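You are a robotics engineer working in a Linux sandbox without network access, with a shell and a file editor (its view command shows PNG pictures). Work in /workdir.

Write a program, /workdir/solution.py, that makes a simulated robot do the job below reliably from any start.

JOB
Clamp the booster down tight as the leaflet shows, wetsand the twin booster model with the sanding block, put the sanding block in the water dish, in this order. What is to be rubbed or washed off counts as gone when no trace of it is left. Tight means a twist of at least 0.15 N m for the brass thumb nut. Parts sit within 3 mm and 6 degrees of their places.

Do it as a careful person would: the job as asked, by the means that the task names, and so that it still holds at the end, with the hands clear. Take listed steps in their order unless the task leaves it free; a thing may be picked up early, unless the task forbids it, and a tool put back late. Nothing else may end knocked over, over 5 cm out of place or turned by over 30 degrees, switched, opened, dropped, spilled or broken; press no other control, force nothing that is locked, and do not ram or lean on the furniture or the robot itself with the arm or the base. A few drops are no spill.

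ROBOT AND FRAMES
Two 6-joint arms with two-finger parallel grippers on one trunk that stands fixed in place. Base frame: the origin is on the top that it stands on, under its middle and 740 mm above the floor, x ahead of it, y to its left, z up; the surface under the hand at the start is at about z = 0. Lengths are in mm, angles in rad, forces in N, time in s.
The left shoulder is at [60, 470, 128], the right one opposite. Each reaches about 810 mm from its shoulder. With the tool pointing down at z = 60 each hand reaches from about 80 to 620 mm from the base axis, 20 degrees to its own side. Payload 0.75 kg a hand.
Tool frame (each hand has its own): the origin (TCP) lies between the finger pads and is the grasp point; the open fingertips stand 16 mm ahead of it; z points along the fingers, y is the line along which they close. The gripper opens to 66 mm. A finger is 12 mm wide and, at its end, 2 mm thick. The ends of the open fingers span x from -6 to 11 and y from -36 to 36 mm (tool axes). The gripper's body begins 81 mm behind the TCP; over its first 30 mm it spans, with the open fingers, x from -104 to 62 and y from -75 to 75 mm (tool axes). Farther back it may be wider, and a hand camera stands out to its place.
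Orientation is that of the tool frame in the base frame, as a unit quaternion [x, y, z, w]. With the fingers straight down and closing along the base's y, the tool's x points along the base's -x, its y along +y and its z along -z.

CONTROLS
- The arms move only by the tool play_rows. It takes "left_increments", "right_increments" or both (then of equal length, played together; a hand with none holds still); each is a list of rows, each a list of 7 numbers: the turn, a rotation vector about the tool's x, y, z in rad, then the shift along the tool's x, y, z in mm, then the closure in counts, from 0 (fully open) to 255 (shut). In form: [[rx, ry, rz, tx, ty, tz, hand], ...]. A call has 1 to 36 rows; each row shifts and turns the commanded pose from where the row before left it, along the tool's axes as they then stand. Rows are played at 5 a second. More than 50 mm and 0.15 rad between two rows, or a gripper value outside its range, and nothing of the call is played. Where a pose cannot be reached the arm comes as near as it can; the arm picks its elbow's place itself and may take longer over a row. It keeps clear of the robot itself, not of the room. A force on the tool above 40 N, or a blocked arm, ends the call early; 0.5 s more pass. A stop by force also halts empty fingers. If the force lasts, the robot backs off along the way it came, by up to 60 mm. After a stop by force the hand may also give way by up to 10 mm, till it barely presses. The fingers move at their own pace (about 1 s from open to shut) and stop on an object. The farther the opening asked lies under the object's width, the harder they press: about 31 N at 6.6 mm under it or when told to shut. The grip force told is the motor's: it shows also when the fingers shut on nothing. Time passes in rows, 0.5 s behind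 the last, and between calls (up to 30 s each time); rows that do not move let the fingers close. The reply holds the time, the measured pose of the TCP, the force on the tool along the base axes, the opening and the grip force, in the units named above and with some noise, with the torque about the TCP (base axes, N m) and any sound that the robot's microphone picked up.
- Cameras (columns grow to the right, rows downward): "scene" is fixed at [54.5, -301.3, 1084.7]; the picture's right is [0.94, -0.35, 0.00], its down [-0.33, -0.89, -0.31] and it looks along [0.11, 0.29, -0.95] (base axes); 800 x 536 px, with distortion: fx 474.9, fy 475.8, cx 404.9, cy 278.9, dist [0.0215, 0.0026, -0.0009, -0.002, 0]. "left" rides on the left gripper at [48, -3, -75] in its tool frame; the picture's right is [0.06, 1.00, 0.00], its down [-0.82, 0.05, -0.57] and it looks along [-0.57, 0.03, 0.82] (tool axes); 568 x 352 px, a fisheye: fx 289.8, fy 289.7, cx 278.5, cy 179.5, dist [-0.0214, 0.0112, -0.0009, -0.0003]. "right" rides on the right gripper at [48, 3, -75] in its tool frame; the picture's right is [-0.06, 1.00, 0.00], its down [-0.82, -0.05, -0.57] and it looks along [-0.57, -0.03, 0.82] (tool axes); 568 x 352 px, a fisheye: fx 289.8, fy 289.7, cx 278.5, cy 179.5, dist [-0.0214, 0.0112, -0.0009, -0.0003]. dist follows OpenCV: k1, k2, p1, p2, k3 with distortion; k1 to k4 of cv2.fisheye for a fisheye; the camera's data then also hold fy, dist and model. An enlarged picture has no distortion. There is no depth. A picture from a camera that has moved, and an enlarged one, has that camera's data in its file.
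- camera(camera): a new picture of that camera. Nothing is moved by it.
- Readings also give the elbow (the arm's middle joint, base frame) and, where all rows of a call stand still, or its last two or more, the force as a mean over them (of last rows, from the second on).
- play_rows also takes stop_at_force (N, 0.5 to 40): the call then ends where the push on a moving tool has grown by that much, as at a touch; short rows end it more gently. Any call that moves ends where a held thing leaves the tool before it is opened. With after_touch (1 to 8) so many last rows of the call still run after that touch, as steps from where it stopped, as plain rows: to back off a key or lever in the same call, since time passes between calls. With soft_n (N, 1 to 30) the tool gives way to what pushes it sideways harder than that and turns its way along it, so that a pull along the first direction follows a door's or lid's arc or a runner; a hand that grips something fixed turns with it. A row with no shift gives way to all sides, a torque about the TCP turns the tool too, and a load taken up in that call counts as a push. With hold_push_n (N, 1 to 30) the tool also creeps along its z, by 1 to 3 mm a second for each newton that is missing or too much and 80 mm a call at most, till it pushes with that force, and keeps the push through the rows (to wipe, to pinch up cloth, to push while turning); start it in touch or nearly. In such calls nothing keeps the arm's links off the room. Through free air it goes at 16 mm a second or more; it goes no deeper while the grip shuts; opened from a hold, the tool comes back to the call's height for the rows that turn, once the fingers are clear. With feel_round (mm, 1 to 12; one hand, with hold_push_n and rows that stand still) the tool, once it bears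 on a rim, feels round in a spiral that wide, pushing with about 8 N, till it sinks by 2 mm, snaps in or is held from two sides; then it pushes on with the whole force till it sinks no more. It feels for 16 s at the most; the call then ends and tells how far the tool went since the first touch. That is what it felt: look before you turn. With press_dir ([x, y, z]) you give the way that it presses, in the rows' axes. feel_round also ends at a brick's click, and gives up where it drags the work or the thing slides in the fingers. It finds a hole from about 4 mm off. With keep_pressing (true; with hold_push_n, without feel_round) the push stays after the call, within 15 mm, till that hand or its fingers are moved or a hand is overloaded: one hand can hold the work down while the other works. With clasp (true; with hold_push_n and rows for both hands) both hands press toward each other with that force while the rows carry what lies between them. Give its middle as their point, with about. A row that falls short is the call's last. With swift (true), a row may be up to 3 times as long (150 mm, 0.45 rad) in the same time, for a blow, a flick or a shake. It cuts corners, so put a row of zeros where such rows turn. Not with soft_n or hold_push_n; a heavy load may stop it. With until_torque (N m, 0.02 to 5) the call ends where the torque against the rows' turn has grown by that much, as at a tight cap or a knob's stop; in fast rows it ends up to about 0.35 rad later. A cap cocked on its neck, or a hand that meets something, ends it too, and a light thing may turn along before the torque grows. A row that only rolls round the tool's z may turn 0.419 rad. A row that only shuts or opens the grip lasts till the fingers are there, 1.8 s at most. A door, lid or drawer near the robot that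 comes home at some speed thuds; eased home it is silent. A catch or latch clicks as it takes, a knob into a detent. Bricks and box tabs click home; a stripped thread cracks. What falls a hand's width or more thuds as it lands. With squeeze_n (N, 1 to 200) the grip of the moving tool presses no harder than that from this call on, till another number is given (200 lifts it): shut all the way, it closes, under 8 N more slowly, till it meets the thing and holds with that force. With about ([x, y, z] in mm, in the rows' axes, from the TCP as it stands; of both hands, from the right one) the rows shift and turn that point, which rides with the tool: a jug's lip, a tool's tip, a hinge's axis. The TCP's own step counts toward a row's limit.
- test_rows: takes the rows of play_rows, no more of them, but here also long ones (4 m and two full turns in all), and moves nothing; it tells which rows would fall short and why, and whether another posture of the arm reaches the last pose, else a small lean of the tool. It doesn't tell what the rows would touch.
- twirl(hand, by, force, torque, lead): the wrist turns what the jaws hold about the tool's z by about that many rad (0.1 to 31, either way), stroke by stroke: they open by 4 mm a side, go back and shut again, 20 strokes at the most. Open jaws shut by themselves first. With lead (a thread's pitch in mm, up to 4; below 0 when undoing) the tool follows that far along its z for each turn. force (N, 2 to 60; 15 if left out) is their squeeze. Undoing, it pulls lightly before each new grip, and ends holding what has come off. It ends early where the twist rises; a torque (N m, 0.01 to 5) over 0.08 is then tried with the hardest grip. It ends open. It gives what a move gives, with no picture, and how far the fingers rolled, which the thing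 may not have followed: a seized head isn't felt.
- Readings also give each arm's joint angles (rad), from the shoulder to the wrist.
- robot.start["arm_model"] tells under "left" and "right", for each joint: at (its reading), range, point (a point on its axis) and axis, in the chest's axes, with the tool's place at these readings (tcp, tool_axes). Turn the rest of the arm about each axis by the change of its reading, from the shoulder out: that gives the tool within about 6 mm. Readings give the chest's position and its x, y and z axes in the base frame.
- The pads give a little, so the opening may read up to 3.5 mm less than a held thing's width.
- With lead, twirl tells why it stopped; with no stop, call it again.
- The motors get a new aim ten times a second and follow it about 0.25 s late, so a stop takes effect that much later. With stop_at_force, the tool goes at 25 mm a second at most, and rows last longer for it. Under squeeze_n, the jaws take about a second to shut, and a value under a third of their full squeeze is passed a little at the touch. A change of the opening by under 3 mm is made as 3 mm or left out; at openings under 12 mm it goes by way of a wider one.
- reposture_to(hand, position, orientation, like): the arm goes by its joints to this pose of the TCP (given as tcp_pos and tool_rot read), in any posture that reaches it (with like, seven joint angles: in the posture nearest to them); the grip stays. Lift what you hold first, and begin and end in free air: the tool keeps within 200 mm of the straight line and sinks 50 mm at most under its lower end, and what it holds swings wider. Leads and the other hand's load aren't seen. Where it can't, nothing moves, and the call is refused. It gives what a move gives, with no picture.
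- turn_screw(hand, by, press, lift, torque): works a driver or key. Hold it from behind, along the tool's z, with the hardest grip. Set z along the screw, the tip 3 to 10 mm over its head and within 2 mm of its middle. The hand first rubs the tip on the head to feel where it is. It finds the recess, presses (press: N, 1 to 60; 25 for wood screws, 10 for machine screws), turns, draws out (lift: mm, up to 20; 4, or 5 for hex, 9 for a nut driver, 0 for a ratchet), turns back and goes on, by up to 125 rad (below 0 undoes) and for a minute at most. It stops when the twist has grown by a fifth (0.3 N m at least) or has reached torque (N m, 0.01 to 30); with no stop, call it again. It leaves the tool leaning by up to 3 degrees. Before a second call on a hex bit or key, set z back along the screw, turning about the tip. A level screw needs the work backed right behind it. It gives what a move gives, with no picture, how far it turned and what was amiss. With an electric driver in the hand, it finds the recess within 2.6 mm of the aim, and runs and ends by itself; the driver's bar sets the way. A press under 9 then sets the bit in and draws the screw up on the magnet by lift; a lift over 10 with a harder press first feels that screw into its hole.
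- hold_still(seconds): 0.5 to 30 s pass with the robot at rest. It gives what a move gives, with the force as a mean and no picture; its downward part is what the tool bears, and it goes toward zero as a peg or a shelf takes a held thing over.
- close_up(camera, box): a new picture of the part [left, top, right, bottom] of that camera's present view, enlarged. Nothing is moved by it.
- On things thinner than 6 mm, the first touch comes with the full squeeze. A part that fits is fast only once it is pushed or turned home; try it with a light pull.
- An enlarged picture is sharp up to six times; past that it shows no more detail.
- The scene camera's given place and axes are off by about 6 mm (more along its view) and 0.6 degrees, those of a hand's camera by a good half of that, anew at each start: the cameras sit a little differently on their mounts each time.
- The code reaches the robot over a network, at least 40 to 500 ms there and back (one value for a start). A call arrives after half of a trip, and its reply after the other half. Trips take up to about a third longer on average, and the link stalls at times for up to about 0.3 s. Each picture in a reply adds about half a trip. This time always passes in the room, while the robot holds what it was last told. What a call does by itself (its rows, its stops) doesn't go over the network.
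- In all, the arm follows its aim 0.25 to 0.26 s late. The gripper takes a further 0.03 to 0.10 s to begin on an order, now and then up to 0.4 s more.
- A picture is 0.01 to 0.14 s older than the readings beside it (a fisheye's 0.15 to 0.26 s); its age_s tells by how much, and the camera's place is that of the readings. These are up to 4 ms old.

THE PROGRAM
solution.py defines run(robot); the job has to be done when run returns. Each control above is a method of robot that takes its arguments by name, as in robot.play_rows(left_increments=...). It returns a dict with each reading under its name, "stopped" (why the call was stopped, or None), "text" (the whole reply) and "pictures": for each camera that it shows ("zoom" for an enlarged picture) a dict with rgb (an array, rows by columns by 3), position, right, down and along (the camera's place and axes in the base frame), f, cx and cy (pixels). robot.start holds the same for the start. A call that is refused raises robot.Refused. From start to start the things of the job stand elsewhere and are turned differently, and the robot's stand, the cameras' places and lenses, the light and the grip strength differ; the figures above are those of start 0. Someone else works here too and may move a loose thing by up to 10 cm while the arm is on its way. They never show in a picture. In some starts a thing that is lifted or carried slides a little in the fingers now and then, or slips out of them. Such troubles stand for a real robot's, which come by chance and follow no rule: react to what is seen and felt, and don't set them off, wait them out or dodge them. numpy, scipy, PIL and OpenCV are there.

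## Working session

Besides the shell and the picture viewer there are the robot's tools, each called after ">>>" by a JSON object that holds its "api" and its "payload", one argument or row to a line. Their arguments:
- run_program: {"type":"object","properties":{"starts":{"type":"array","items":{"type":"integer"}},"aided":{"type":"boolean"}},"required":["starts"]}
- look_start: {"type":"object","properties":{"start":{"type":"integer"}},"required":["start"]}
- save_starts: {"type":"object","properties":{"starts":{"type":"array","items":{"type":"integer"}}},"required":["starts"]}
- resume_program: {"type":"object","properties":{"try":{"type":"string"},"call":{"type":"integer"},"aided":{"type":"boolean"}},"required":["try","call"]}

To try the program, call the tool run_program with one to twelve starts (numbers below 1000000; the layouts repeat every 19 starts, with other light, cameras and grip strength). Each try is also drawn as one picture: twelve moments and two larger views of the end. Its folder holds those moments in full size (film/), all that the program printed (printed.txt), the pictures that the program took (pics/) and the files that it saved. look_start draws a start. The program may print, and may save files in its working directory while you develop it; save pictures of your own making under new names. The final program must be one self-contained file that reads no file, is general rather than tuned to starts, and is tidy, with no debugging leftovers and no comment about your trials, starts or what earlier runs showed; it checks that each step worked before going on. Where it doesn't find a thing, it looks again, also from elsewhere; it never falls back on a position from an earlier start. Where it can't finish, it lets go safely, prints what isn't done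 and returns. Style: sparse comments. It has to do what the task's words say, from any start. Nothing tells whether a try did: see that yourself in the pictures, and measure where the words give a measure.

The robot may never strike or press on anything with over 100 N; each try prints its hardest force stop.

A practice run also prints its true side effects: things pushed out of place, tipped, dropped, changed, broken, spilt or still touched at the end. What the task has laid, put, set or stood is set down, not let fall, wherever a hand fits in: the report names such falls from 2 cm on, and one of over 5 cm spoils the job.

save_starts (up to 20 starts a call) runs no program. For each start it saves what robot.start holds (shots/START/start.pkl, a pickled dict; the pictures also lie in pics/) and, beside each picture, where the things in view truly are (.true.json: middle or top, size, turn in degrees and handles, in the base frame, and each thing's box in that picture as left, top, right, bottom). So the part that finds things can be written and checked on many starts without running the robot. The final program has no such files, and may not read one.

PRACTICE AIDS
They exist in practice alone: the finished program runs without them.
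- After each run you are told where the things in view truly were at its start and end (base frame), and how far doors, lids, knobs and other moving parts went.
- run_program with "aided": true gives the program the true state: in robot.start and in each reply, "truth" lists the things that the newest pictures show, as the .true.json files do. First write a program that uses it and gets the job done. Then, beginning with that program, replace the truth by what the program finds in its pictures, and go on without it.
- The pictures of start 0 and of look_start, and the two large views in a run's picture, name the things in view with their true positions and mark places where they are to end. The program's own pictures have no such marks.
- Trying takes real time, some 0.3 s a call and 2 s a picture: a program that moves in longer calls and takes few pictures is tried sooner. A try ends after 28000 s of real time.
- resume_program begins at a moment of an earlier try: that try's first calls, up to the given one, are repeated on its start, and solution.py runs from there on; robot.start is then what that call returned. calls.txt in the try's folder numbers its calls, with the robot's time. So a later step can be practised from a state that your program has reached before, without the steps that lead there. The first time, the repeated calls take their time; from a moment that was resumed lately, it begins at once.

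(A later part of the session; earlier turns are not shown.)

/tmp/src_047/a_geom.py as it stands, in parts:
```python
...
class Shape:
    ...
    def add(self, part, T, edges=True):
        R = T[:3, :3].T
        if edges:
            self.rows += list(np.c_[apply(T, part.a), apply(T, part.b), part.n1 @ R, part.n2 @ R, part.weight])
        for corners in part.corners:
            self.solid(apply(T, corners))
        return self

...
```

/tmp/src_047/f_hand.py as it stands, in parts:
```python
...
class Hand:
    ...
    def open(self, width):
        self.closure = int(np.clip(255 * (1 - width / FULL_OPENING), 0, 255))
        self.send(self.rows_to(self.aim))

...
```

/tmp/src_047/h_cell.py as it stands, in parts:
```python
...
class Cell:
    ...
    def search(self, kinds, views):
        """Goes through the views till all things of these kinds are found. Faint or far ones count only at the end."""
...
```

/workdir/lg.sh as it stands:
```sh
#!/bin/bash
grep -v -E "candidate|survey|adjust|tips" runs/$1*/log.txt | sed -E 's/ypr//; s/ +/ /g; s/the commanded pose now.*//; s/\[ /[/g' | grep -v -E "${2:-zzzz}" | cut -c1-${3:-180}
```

View /workdir/runs/048_start400/film.png

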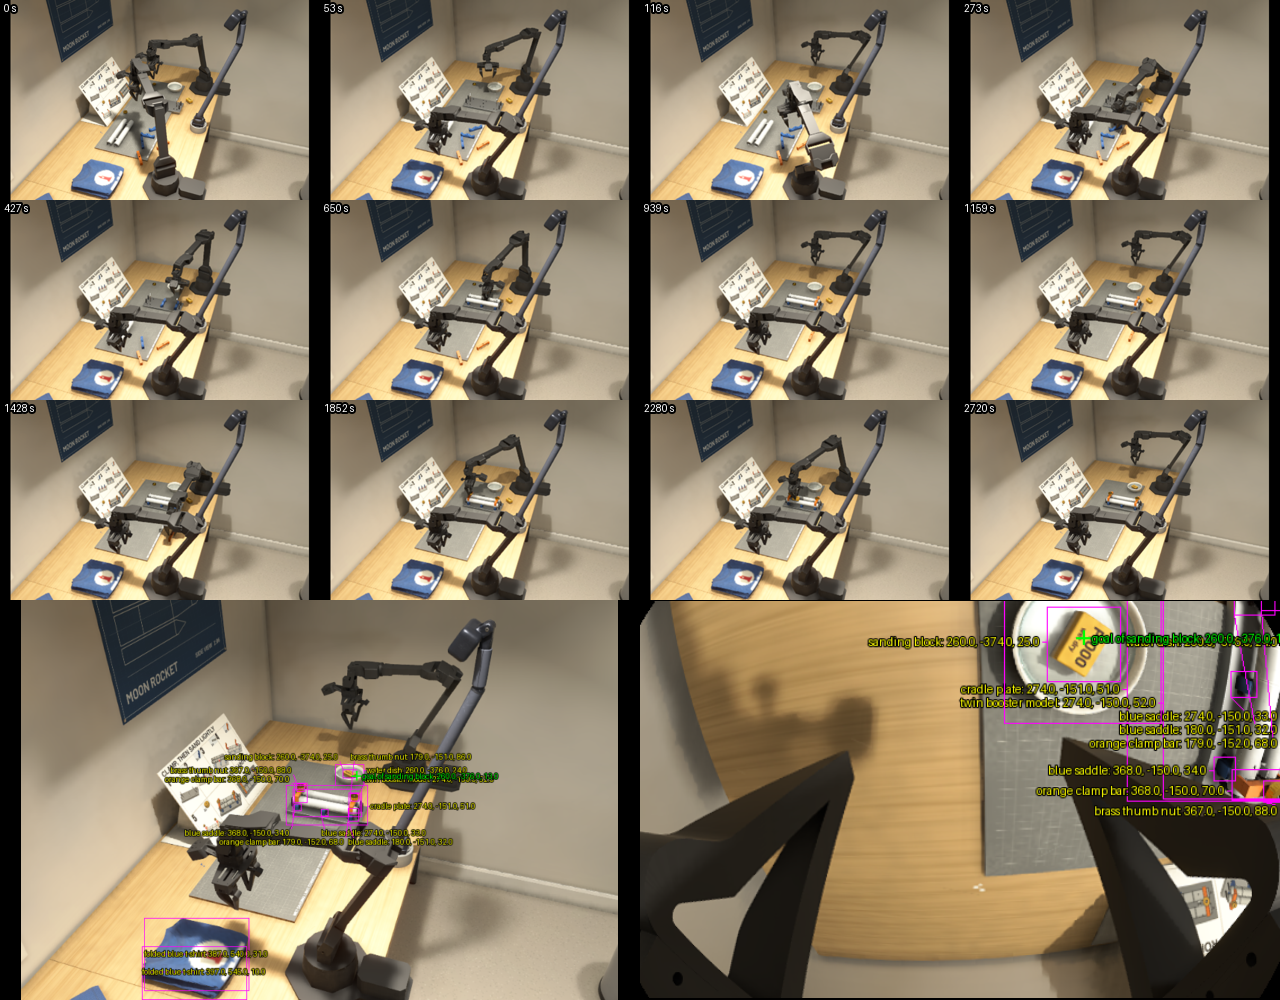

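```bash
cd /workdir && cat > t64.py <<'E'
import re,glob,numpy as np,collections
out=collections.defaultdict(list)
for f in sorted(glob.glob('runs/04[3-8]*/log.txt')):
    c=[];known=set()
    for l in open(f):
        m=re.search(r'candidate (\w+) \[(.*?)\] ypr\[.*?\] (\S+) (\S+) (\S+) (\S+)',l)
        if m: c.append((m[1],np.array(m[2].split(),float),float(m[3]),float(m[4]),float(m[6])))
        elif '] survey' in l:
            for k,p,_ in eval(l[l.index('[('):]) if '[(' in l else []:
                if (k,tuple(p)) in known: continue
                known.add((k,tuple(p)))
                near=[x for x in c if x[0]==k and np.hypot(*(x[1][:2]-p[:2]))<25 and x[2]>0.6]
                if near: out[k].append(max((x[2],x[3],x[4],f[5:-8],l[:6]) for x in near))
            c=[]
for k,v in out.items():
    w=np.array([x[1] for x in v]); print(k,len(v),np.percentile(w,[5,25,50]).round(2),[x for x in v if x[1]<0.45])
E
python t64.py; for s in 403 402 406 401; do echo == $s; ./lg.sh 048_start$s "settle|rub " 200 | grep -B7 -A3 MISHAP | head -40; done
```

```text
booster 62 [0.36 0.58 0.67] [(0.76, 0.41, 0.5, '043_start109', '[75] s'), (0.73, 0.36, 0.5, '043_start109', '[433] '), (0.7, 0.39, 0.5, '043_start109', '[542] '), (0.69, 0.37, 0.5, '043_start115', '[74] s'), (0.7, 0.36, 0.5, '043_start115', '[114] '), (0.69, 0.36, 0.5, '043_start115', '[154] '), (0.7, 0.36, 0.5, '043_start115', '[234] '), (0.7, 0.37, 0.5, '043_start115', '[274] '), (0.77, 0.44, 0.5, '048_start400', '[75] s')]
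saddle 164 [0.68 0.76 0.8 ] [(0.67, 0.39, 0.52, '044_start306', '[128] '), (0.68, 0.38, 0.52, '045_start306', '[128] ')]
bar 114 [0.55 0.68 0.73] [(0.66, 0.42, 0.63, '043_start117', '[245] '), (0.61, 0.31, 0.47, '048_start400', '[467] '), (0.61, 0.3, 0.47, '048_start400', '[512] '), (0.61, 0.31, 0.47, '048_start400', '[556] ')]
block 70 [0.51 0.75 0.83] []
nut 118 [0.6  0.67 0.73] []
dish 60 [0.58 0.64 0.69] []
plate 45 [0.62 0.71 0.73] []
== 403
[541] nut 38.9 at [336. 22.7 99.2] f [-6.1, -11.8, 0.5] twist 0.23 25.2
[541] twist 0.182 
[542] nut 39.2 at [335.9 22.9 99.3] f [-3.4, -6.6, -0.5] twist 0.30 25.2
[542] twist 0.231 
[543] opened [-0.2 0.2 -0.3]
[543] resynced [-0.2 0.2 -0.3]
[544] rose [0.7 1.5 2.2]
[544] MISHAP fitting a nut Mishap('the right arm cannot go straight there') 
[553] fit plate 0.70/0.39 [249.7 -13.9 6.2] [22.8 -0.1 0.2] moved [0.6 0.6 -2. ]
[560] fit plate 0.83/0.25 [249.2 -14.2 6.4] [22.8 -0.4 0.6] moved [-0.5 -0.3 0.3]
[561] fit bar 0.77/0.45 seat [0.5 -0.3 2.4 -0.4 -0.6 -0.2]
== 402
[109] resynced [-0.2 -0.5 -0.5]
[110] rose [1.1 2.2 0.4]
[111] rose [1. 3. 3.3]
[112] fit saddle 0.89/1.00 seat [0.6 0.9 1.2 0.4 0.2 -0.1]
[112] CHECKPOINT fitting a saddle t 210.3 cpu 29
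[112] direct saddle right 0 4.40776548540987
[118] fit saddle 0.14/0.92 [261.8 88.5 7.6] [84.4 -5.2 1.8] moved [-6. 15.1 0.4]
[118] MISHAP fitting a saddle Mishap('the saddle is not where it was seen') 
[134] via saddle left 0 [300. 40. 8.] [105. 0. 0.]
[140] fit saddle 0.86/1.00 [321. 99.2 7. ] [92.4 0.1 0.1] moved [-0.9 -1.8 -0.1]
[142] fit saddle 0.85/1.00 [320.7 99.2 7.2] [92.4 0.1 0. ] moved [0. 0.1 -0.8]
--
[230] direct saddle right 0 2.353004964843726
[238] fit saddle 0.94/1.00 [120.9 79. -0.1] [0. -0.1 -0.5] moved [1.3 -0.7 1.2]
[240] fit saddle 0.93/1.00 [120.9 79.1 0.2] [0. 0. -0.6] moved [-0. 0. 0.2]
[245] r {'stop_at_force': 12} at [119.6 83.8 24.2] f [-0.4, 0.4, 1.6] gap 30.4 
[247] shut 13.7 23.3 [-1.5 -0.4 -3.2]
[250] fit saddle 0.89/0.64 hold [-0.8 0. -3.5 -0.3 -0.4 -0.1]
[252] r {} at [234.2 38.8 118.6] f [1.1, 3.0, 2.1] gap 0.0 stopped in row 5 (right hand): the held thing left the tool; the commanded pose is now the measured one
[252] MISHAP fitting a saddle Mishap('the right arm was stopped on its way') 
[274] direct saddle right 0 2.353004964843726
[280] fit saddle 0.87/1.00 [177.7 53.5 0.3] [1.7 -0.5 -0.4] moved [1.4 -1.1 0. ]
[282] fit saddle 0.92/1.00 [177.5 53.4 0.2] [1.7 -0.1 -0.2] moved [-0.2 -0.2 0.2]
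--
[792] CHECKPOINT zone t 1608.6 cpu 85
[793] fit block 0.93/0.77 hold [-1. -0. 5.8 0. -0.6 0.1]
[797] fit block 0.92/0.78 hold [-0.8 0. 13.3 0.1 -0. 0.1]
[797] fit dish 0.70/0.68 [280.1 -410. 9.9] [-0.8 0. 0.5] moved [-0.2 0.6 0.2]
[805] fit block 0.87/0.78 hold [-0.8 0.1 13.2 -0. 0.4 0. ]
[805] fit plate 0.94/0.17 [314.5 -123.6 7.4] [7.6 -0.1 0.5] moved [0.5 -0.2 0.1]
[819] r {} at [354. -93.3 105.4] f [-0.6, -1.5, -0.5] gap 0.0 stopped in row 3 (right hand): the held thing left the tool; the commanded pose is now the measured one
[819] MISHAP sanding Mishap('the right arm was stopped on its way') 
[830] fit plate 0.80/0.36 [312.8 -123.9 7.1] [7.5 -0.3 -0.1] moved [-1.7 -0.2 -0.2]
[846] meeting block right 0 0 [3.2 0. 25. ] 0.0 [260 120 185] 20 [[1.1, 0.6, 1.0, 0.6, 1.1, -1.0], [1.0, -0.3, 2.2, 0.4, 0.5, -2.1], [1.0, 0.4, 1.1, 0.7, 1.2, -1.1], [0.9, -0.6, 2.2, 0.3, 0.9, -2.1]]
[852] fit block 0.84/1.00 [340.4 -4.7 22.7] [5.9 -1.5 89.7] moved [-0.2 -1.2 0.9]
== 406
[109] rose [-0.1 -0. -0.4]
[110] fit saddle 0.89/0.99 seat [0.3 0.2 1. 0.5 0. 0.1]
[110] CHECKPOINT fitting a saddle t 187.6 cpu 30
[110] direct saddle right 0 4.077368848287463
[115] fit saddle 0.85/1.00 [329.1 42.9 9.1] [40.1 0.5 0.6] moved [-1.5 -0.8 1.4]
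[117] fit saddle 0.72/1.00 [328.6 42.1 9. ] [40.2 1.1 0.5] moved [-0.7 -0.6 0.3]
[123] r {'stop_at_force': 12} at [329.9 39.2 29.2] f [0.6, -0.3, -0.5] gap 29.8 stopped in row 6 (right hand): the force on the tool changed by as much as was asked; 
[123] MISHAP fitting a saddle Mishap('the fingers met something beside the saddle') 
[127] direct saddle right 0 4.072211565849344
[133] fit saddle 0.84/1.00 [328.8 42.8 9.1] [40.1 -0.3 0.5] moved [-0.1 0.7 0.6]
[135] fit saddle 0.83/1.00 [329.2 42.8 9.2] [40.1 -0.5 0.6] moved [0.3 0.3 0.5]
--
[302] fit bar 0.91/0.53 seat [-0.1 -0.3 -0.1 0.2 0.2 -0.4]
[302] CHECKPOINT fitting a bar t 515.3 cpu 46
[302] direct nut right 0 2.0029227888455985
[310] fit nut 0.47/0.90 [503.3 -101.2 28.9] [2.2 86.7 1.5] moved [-6.7 15.5 21.6]
[310] meeting nut right 0 -10 [-1.2 0. 21.4] 4.8 [260 120 185] 0 [[1.1, 0.4, 1.3, 0.6, 0.7, 0.7], [0.8, -0.2, 2.2, 0.9, 0.7, -1.3], [1.0, 0.2, 1.5, 0.6, 0.8, 0.7], [0.5, -0.4, 2.1, 0.8, 1.0, -1.2]]
[313] fit nut 0.45/0.90 [502.8 -93.1 32.9] [0.5 87.4 -0.4] moved [-0.5 8.1 4. ]
[315] fit nut 0.36/0.90 [503.4 -96.5 30.3] [-29.2 87.6 -30.6] moved [0.6 -3.4 -2.6]
[315] MISHAP fitting a nut Mishap('the nut is not where it was seen') 
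[336] via nut right -10 [440. -60. 8.] [0. 0. 0.]
[342] fit nut 0.70/0.80 [471.7 -31.2 9.8] [-0.7 -1.7 1. ] moved [-2.1 -0.5 2.4]
[344] fit nut 0.69/0.79 [471.7 -31.1 9.1] [1.4 -1.8 1.3] moved [0.1 0.1 -0.4]
== 401
[116] via saddle right 20 [100. -100. 0.] [105. 0. 0.]
[125] fit saddle 0.91/1.00 [75.6 -88. -0.5] [164.3 -0.2 -0.3] moved [-1.4 2.6 -0.6]
[127] fit saddle 0.89/1.00 [75.4 -88.2 -0.3] [164.2 -0. -0.3] moved [-0.2 -0.2 -0.3]
[130] r {'stop_at_force': 12} at [73.6 -94.5 22. ] f [0.3, 0.7, 2.8] gap 30.0 
[132] shut 13.7 21.4 [-1.2 -0.2 -0.4]
[135] fit saddle 0.90/0.85 hold [0.1 -0.1 -0.2 0.1 0.7 0.2]
[137] r {} at [86.8 -100.3 115.2] f [-0.4, 3.1, 0.7] gap 0.0 stopped in row 8 (right hand): the held thing left the tool; the commanded pose is now the measured one
[137] MISHAP fitting a saddle Mishap('the right arm was stopped on its way') 
[161] meeting saddle left 10 10 [0. 33.1 20.3] 7.0 [320 -60 185] -20 [[0.9, 0.5, 1.1, 0.8, 1.2, 0.5], [1.0, -0.1, 2.0, 0.4, 0.5, -2.2], [0.8, 0.4, 1.1, 0.7, 1.4, 0.5], [0.9, -0.3, 2.0, 0.3, 0.7, -2.2]
[167] fit saddle 0.86/1.00 [81.6 -88.3 8.3] [29.5 -88.8 99. ] moved [-1.2 2. 1. ]
[169] fit saddle 0.84/1.00 [81.5 -88.2 8.2] [41.1 -89. 87.5] moved [-0.1 -0.1 0.9]
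--
[283] seams 1 0.6 8.3 next -0.9
[283] fit booster 0.64/0.54 [380.8 249.7 7.2] [-90.3 -1.3 3.2] moved [3.8 -0.9 -0.4]
[285] seams 1 0.4 8.2 next -1.0
[285] fit booster 0.67/0.48 [380.6 250.1 7. ] [-90.3 -0.8 2.2] moved [0.6 0.2 -1.1]
[288] l {'stop_at_force': 12} at [402.5 271.3 32.2] f [0.6, -1.2, 1.3] gap 38.8 
[290] shut 29.3 21.0 [-0.2 -0.6 -0. ]
[292] l {} at [401.4 270.9 79.2] f [0.2, -0.9, -0.1] gap 0.0 stopped in row 4 (left hand): the held thing left the tool; the commanded pose is now the measured one
[292] MISHAP fitting a booster Mishap('the left arm was stopped on its way') 
[316] direct booster left 0 3.9533333333333394
[322] fit plate 0.70/0.48 [265.5 -0.9 6.5] [89.6 0.6 0.4] moved [-0.2 0.3 -0.2]
[327] seams 1 -10.4 0.4 next 0.1
[327] fit booster 0.20/0.46 [364.4 259.7 3.6] [-83.7 -0.9 1.8] moved [-13.2 3.7 -4.2]
[327] MISHAP fitting a booster Mishap('the booster is not where it was seen') 
[345] direct booster left 0 3.953333333333334
[351] fit plate 0.72/0.48 [265.6 -1.1 6.8] [89.6 0.7 0.5] moved [0.2 -0.2 0.3]
[356] seams 1 0.4 10.3 next 1.0
```

```bash
cd /workdir && ls src && wc -l src/* && cat src/f_hand.py
```

```text
a_geom.py
b_shapes.py
base0.py
c_vision.py
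d_search.py
e_kin.py
f_hand.py
g_world.py
h_cell.py
i_handling.py
j_job.py
k_sanding.py
x0.py
y_dbg.py
z_main.py
   198 src/a_geom.py
   108 src/b_shapes.py
    41 src/base0.py
   161 src/c_vision.py
   121 src/d_search.py
    77 src/e_kin.py
   223 src/f_hand.py
   333 src/g_world.py
   269 src/h_cell.py
   230 src/i_handling.py
   231 src/j_job.py
   184 src/k_sanding.py
    32 src/x0.py
    61 src/y_dbg.py
    41 src/z_main.py
  2310 total


# ---------------------------------------------------------------- one arm with its gripper and camera

MOUNTS = {"left": pose((48, -2.93, -74.7), rot(np.array([-28.07, -26.4, 83.62]) * DEG)),
          "right": pose((48, 2.93, -74.7), rot(np.array([-26.84, -28.52, 90.24]) * DEG))}
FINGERS = shift(3.2)
FULL_OPENING = 66.0
FRICTION = np.array([3, 11, 7, 2.5, 4, 4]) * 1e-3
RUN_UP = np.array([14, 22, 16, -16, -20, 16]) * 1e-3
BODY = Shape().box(-104, 62, -75, 75, -190, -81).box(28, 78, -25, 25, -100, -58).done()


class Mishap(Exception):
    """A step did not go as planned."""


@functools.lru_cache
def hand_points(gap):
    """Points on the fingers and the body, in the tool frame."""
    depth = np.array([0, 4, 9, 15, 22, 30, 42, 56, 75, 97])[:, None, None] / 97
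    fingers = [c[:4] + (c[4:] - c[:4]) * depth for c in finger_shape(gap).corners]
    underside = np.stack(np.meshgrid(np.linspace(-104, 62, 7), np.linspace(-75, 75, 7), -81.0), -1)
    return np.vstack([apply(FINGERS, np.reshape(fingers, (-1, 3))), underside.reshape(-1, 3), BODY.points])


def hands_apart(A, gap_a, B, gap_b):
    """The least distance between two hands at the poses A and B."""
    distances = []
    for T, own, other in ((inv(A) @ B, gap_a, gap_b), (inv(B) @ A, gap_b, gap_a)):
        points = apply(T, hand_points(round(other)))
        distances += [BODY.distance(points).min(), finger_shape(round(own)).distance(apply(inv(FINGERS), points)).min()]
    return min(distances)


class Hand:
    """Poses are true ones: the joints' zero errors and the camera's mount are corrected here."""

    def __init__(self, robot, side):
        self.robot, self.side = robot, side
        self.sign = 1 if side == "left" else -1
        self.chain = Chain(robot.start["arm_model"][side], shift(z=robot.start["chest position"][2]))
        self.lens = View(robot.start["pictures"][side])
        self.mount, self.error = MOUNTS[side], np.zeros(6)
        self.sag, self.way = np.array([0, 4, 0, 0, 2, 0]) * 1e-3, np.zeros(6)
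        self.closure = 0
        self.load, self.hold, self.grasp, self.gripped_at, self.tips = None, None, None, None, None
        self.note(robot.start)
        self.aim, self.aim_known = self.read, False

    def note(self, reply):
        position, quaternion, angles, self.gap, self.force = (
            reply[f"{self.side}_{key}"] for key in ("tcp_pos", "tool_rot", "joint angles", "finger_gap", "force"))
        self.read = pose(position, Rotation.from_quat(quaternion).as_matrix())
        self.q = self.chain.refine(np.array(angles)[JOINTS], self.read)
        self.reply = reply

    @property
    def T(self):
        return self.chain.forward(self.q + self.error)

    def joints(self, T, slack=3.0, margin=0.02):
        """The joint readings that put the tool at T, or None."""
        if self.chain.slack(T) < slack:
            return None
        q = self.chain.inverse(T) - self.error
        low, high = self.chain.range.T
        return q if (q > low + margin).all() and (q < high - margin).all() and q[4] > 0.1 + margin else None

    def lifted(self, T, height):
        """T raised, and drawn in toward the shoulder as far as the reach asks for."""
        T = moved(T, height * EZ)
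        arm = apply(T, self.chain.wrist) - self.chain.shoulder
        most = np.sqrt(max((self.chain.span - 6) ** 2 - arm[2] ** 2, 0))
        return moved(T, -unit(arm * [1, 1, 0]) * max(norm(arm[:2]) - most, 0))

    def rows_to(self, T):
        """Rows are rounded as the robot rounds them, so that the commanded pose stays known."""
        step = offset(T, self.aim)
        rows = []
        for point in between(self.aim, T, int(max(norm(step[:3]) / 48, norm(step[3:]) / 0.145)) + 1):
            change = inv(self.aim) @ point
            spin, way = rotvec(change).round(3), change[:3, 3].round(1)
            self.aim = self.aim @ pose(way, rot(spin))
            rows.append([*spin.tolist(), *way.tolist(), self.closure])
        return rows

    def command(self, q):
        return self.chain.forward(q - self.sag + FRICTION * self.way)

    def assume_rest(self):
        """After the robot has changed the commanded pose by itself."""
        self.aim, self.aim_known = self.command(self.q), False

    def send(self, rows, **options):
        """Plays the rows. False where they ended early."""
        for i in range(0, len(rows), 36):
            self.note(self.robot.play_rows(**{f"{self.side}_increments": rows[i:i + 36]}, **options))
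            dbg_call(self, options)  #dbg
            early = bool(self.reply["stopped"]) or "short" in self.reply["text"]
            if early or "hold_push_n" in options:
                self.assume_rest()
            if early:
                return False
        return True

    def follow(self, path, free=True, **options):
        """Goes through the joint readings in path, leading each joint by its friction."""
        rows, anchor = [], self.q - 0.003 * self.way
        for q in path:
            anchor = np.clip(anchor, q - 0.003, q + 0.003)
            self.way = (q - anchor) / 0.003
            rows += self.rows_to(self.command(q))
        sliding = ((path[-1] - np.array([self.q] + path)) * self.way).max(0) > 0.012
        done = self.send(rows + self.rows_to(self.aim), **options)
        if done and free:
            self.sag = np.clip(self.sag + 0.7 * (self.q - path[-1]) * sliding, -0.05, 0.05)
        return done

    def path_to(self, goal, step):
        way = offset(goal, self.T)
        count = int(max(norm(way[:3]) / step, norm(way[3:]) / 0.08)) + 1
        path = [self.joints(T, 1, 0) for T in between(self.T, goal, count)]
        if any(q is None for q in path) or np.abs(np.diff([self.q] + path, axis=0)).max() > 0.6:
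            raise Mishap(f"the {self.side} arm cannot go straight there")
        return path

    def go_on(self, goal, step, **options):
        """Goes on in the same direction as before, so with the same lag. False where it was stopped."""
        lag = self.chain.refine(self.q, self.aim) - self.q
        rows = [row for q in self.path_to(goal, step) for row in self.rows_to(self.chain.forward(q + lag))]
        return self.send(rows + self.rows_to(self.aim), **options)

    def stroke(self, strokes):
        """Plays short straight strokes, each given by its poses and a lead. Gives the mean force at their end."""
        rows = []
        for poses, lead in strokes:
            path = [self.joints(T, 1, 0) for T in poses]
            if any(q is None for q in path):
                raise Mishap(f"the {self.side} arm does not reach there")
            self.way = np.clip(self.way + (path[-1] - path[0]) / 0.003, -1, 1)
            aims = [moved(self.command(q), lead) for q in path]
            rows += [row for T in between(self.aim, aims[0], 2) + aims[1:] for row in self.rows_to(T)]
        if not self.send(rows + self.rows_to(self.aim) * 3):
            raise Mishap(f"the {self.side} arm was stopped on its way")
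        return np.array(self.reply.get(f"{self.side}_mean force", self.force))

    def pressing(self, force, way):
        """The options of a call that pushes along the way with that force."""
        ahead = self.chain.forward(self.path_to(moved(self.T, 20 * way), 20)[-1])
        way = self.aim[:3, :3].T @ unit(ahead[:3, 3] - self.chain.forward(self.q)[:3, 3])
        return dict(hold_push_n=force, press_dir=way.tolist())

    def press(self, force, depth, way=-EZ, **options):
        """Creeps along the way, by about that depth, till the tool pushes with that force."""
        return self.send(self.rows_to(self.aim) * min(int(6 + depth / 2.5), 36), **self.pressing(force, way), **options)

    def move(self, goal, step=15.0, free=True, **options):
        if not self.follow(self.path_to(goal, step), free, **options):
            raise Mishap(f"the {self.side} arm was stopped on its way")

    def settle(self, goal, mm=0.6, tries=5):
        """Comes down to the goal from the same side till it is hit: friction spoils small corrections."""
        end = self.joints(goal)
        if end is None:
            raise Mishap(f"the {self.side} arm does not reach there")
        for _ in range(tries):
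            if not self.follow([end - RUN_UP * share for share in (1, 1, 0.6, 0.3, 0.1, 0)]):
                raise Mishap(f"the {self.side} arm was stopped on its way")
            if norm(offset(self.T, goal)[:3] * [1, 1, 0.5]) < mm:
                break
        dbg('settle', _, offset(self.T, goal) * [1, 1, 1, 57, 57, 57])  #dbg

    def resync(self):
        """Makes the commanded pose known again after the robot has changed it by itself."""
        if not self.aim_known:
            self.note(self.robot.reposture_to(
                hand=self.side, position=self.aim[:3, 3].tolist(), like=list(self.reply[f"{self.side}_joint angles"]),
                orientation=Rotation.from_matrix(self.aim[:3, :3]).as_quat().tolist()))
            self.aim_known = True

    def open(self, width):
        self.closure = int(np.clip(255 * (1 - width / FULL_OPENING), 0, 255))
        self.send(self.rows_to(self.aim))

    def shut(self):
        self.closure = 255
        self.send(self.rows_to(self.aim) * 3)

    def roll(self, angle, step=0.41, **options):
        """Turns the last joint alone, clockwise as seen from behind the tool. False where it was stopped."""
        count = int(abs(angle) / step) + 1
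        step = round(float(angle) / count, 3)
        self.aim = self.aim @ turn(EZ, count * step)
        return self.send([[0, 0, step, 0, 0, 0, self.closure]] * count + self.rows_to(self.aim), **options)

    @property
    def rolled(self):
        return -self.sign * self.q[5]

    def twist(self):
        """The torque against a clockwise roll."""
        return -self.read[:3, 2] @ self.reply[f"{self.side}_wrist_torque"]

    def lens_at(self, T):
        """The camera as it would stand with the tool at T."""
        self.lens.T, self.lens.blockers = T @ self.mount, [(finger_shape(round(self.gap)), T @ FINGERS, 1.0)]
        return self.lens

    def look(self, points):
        """An enlarged picture of the part of the camera's view that holds the points."""
        uv = np.clip(self.lens_at(self.T).pixels(points), (50, 0), self.lens.size - (50, 0))
        middle, half = (uv.min(0) + uv.max(0)) / 2, np.maximum(np.ptp(uv, axis=0) / 2 + 6, 120)
        return self.close_up(middle - half, middle + half)

    def close_up(self, low, high):
        view = enlarged(self.robot, self.side, low, high)
        view.q = self.chain.refine(self.q, view.T @ inv(MOUNTS[self.side]))
        view.tool = self.chain.forward(view.q + self.error)
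        view.T = view.tool @ self.mount
        view.blockers = [(finger_shape(round(self.gap)), view.tool @ FINGERS, 1.0)]
        dbg_view(view, self.gap)  #dbg
        return view
```

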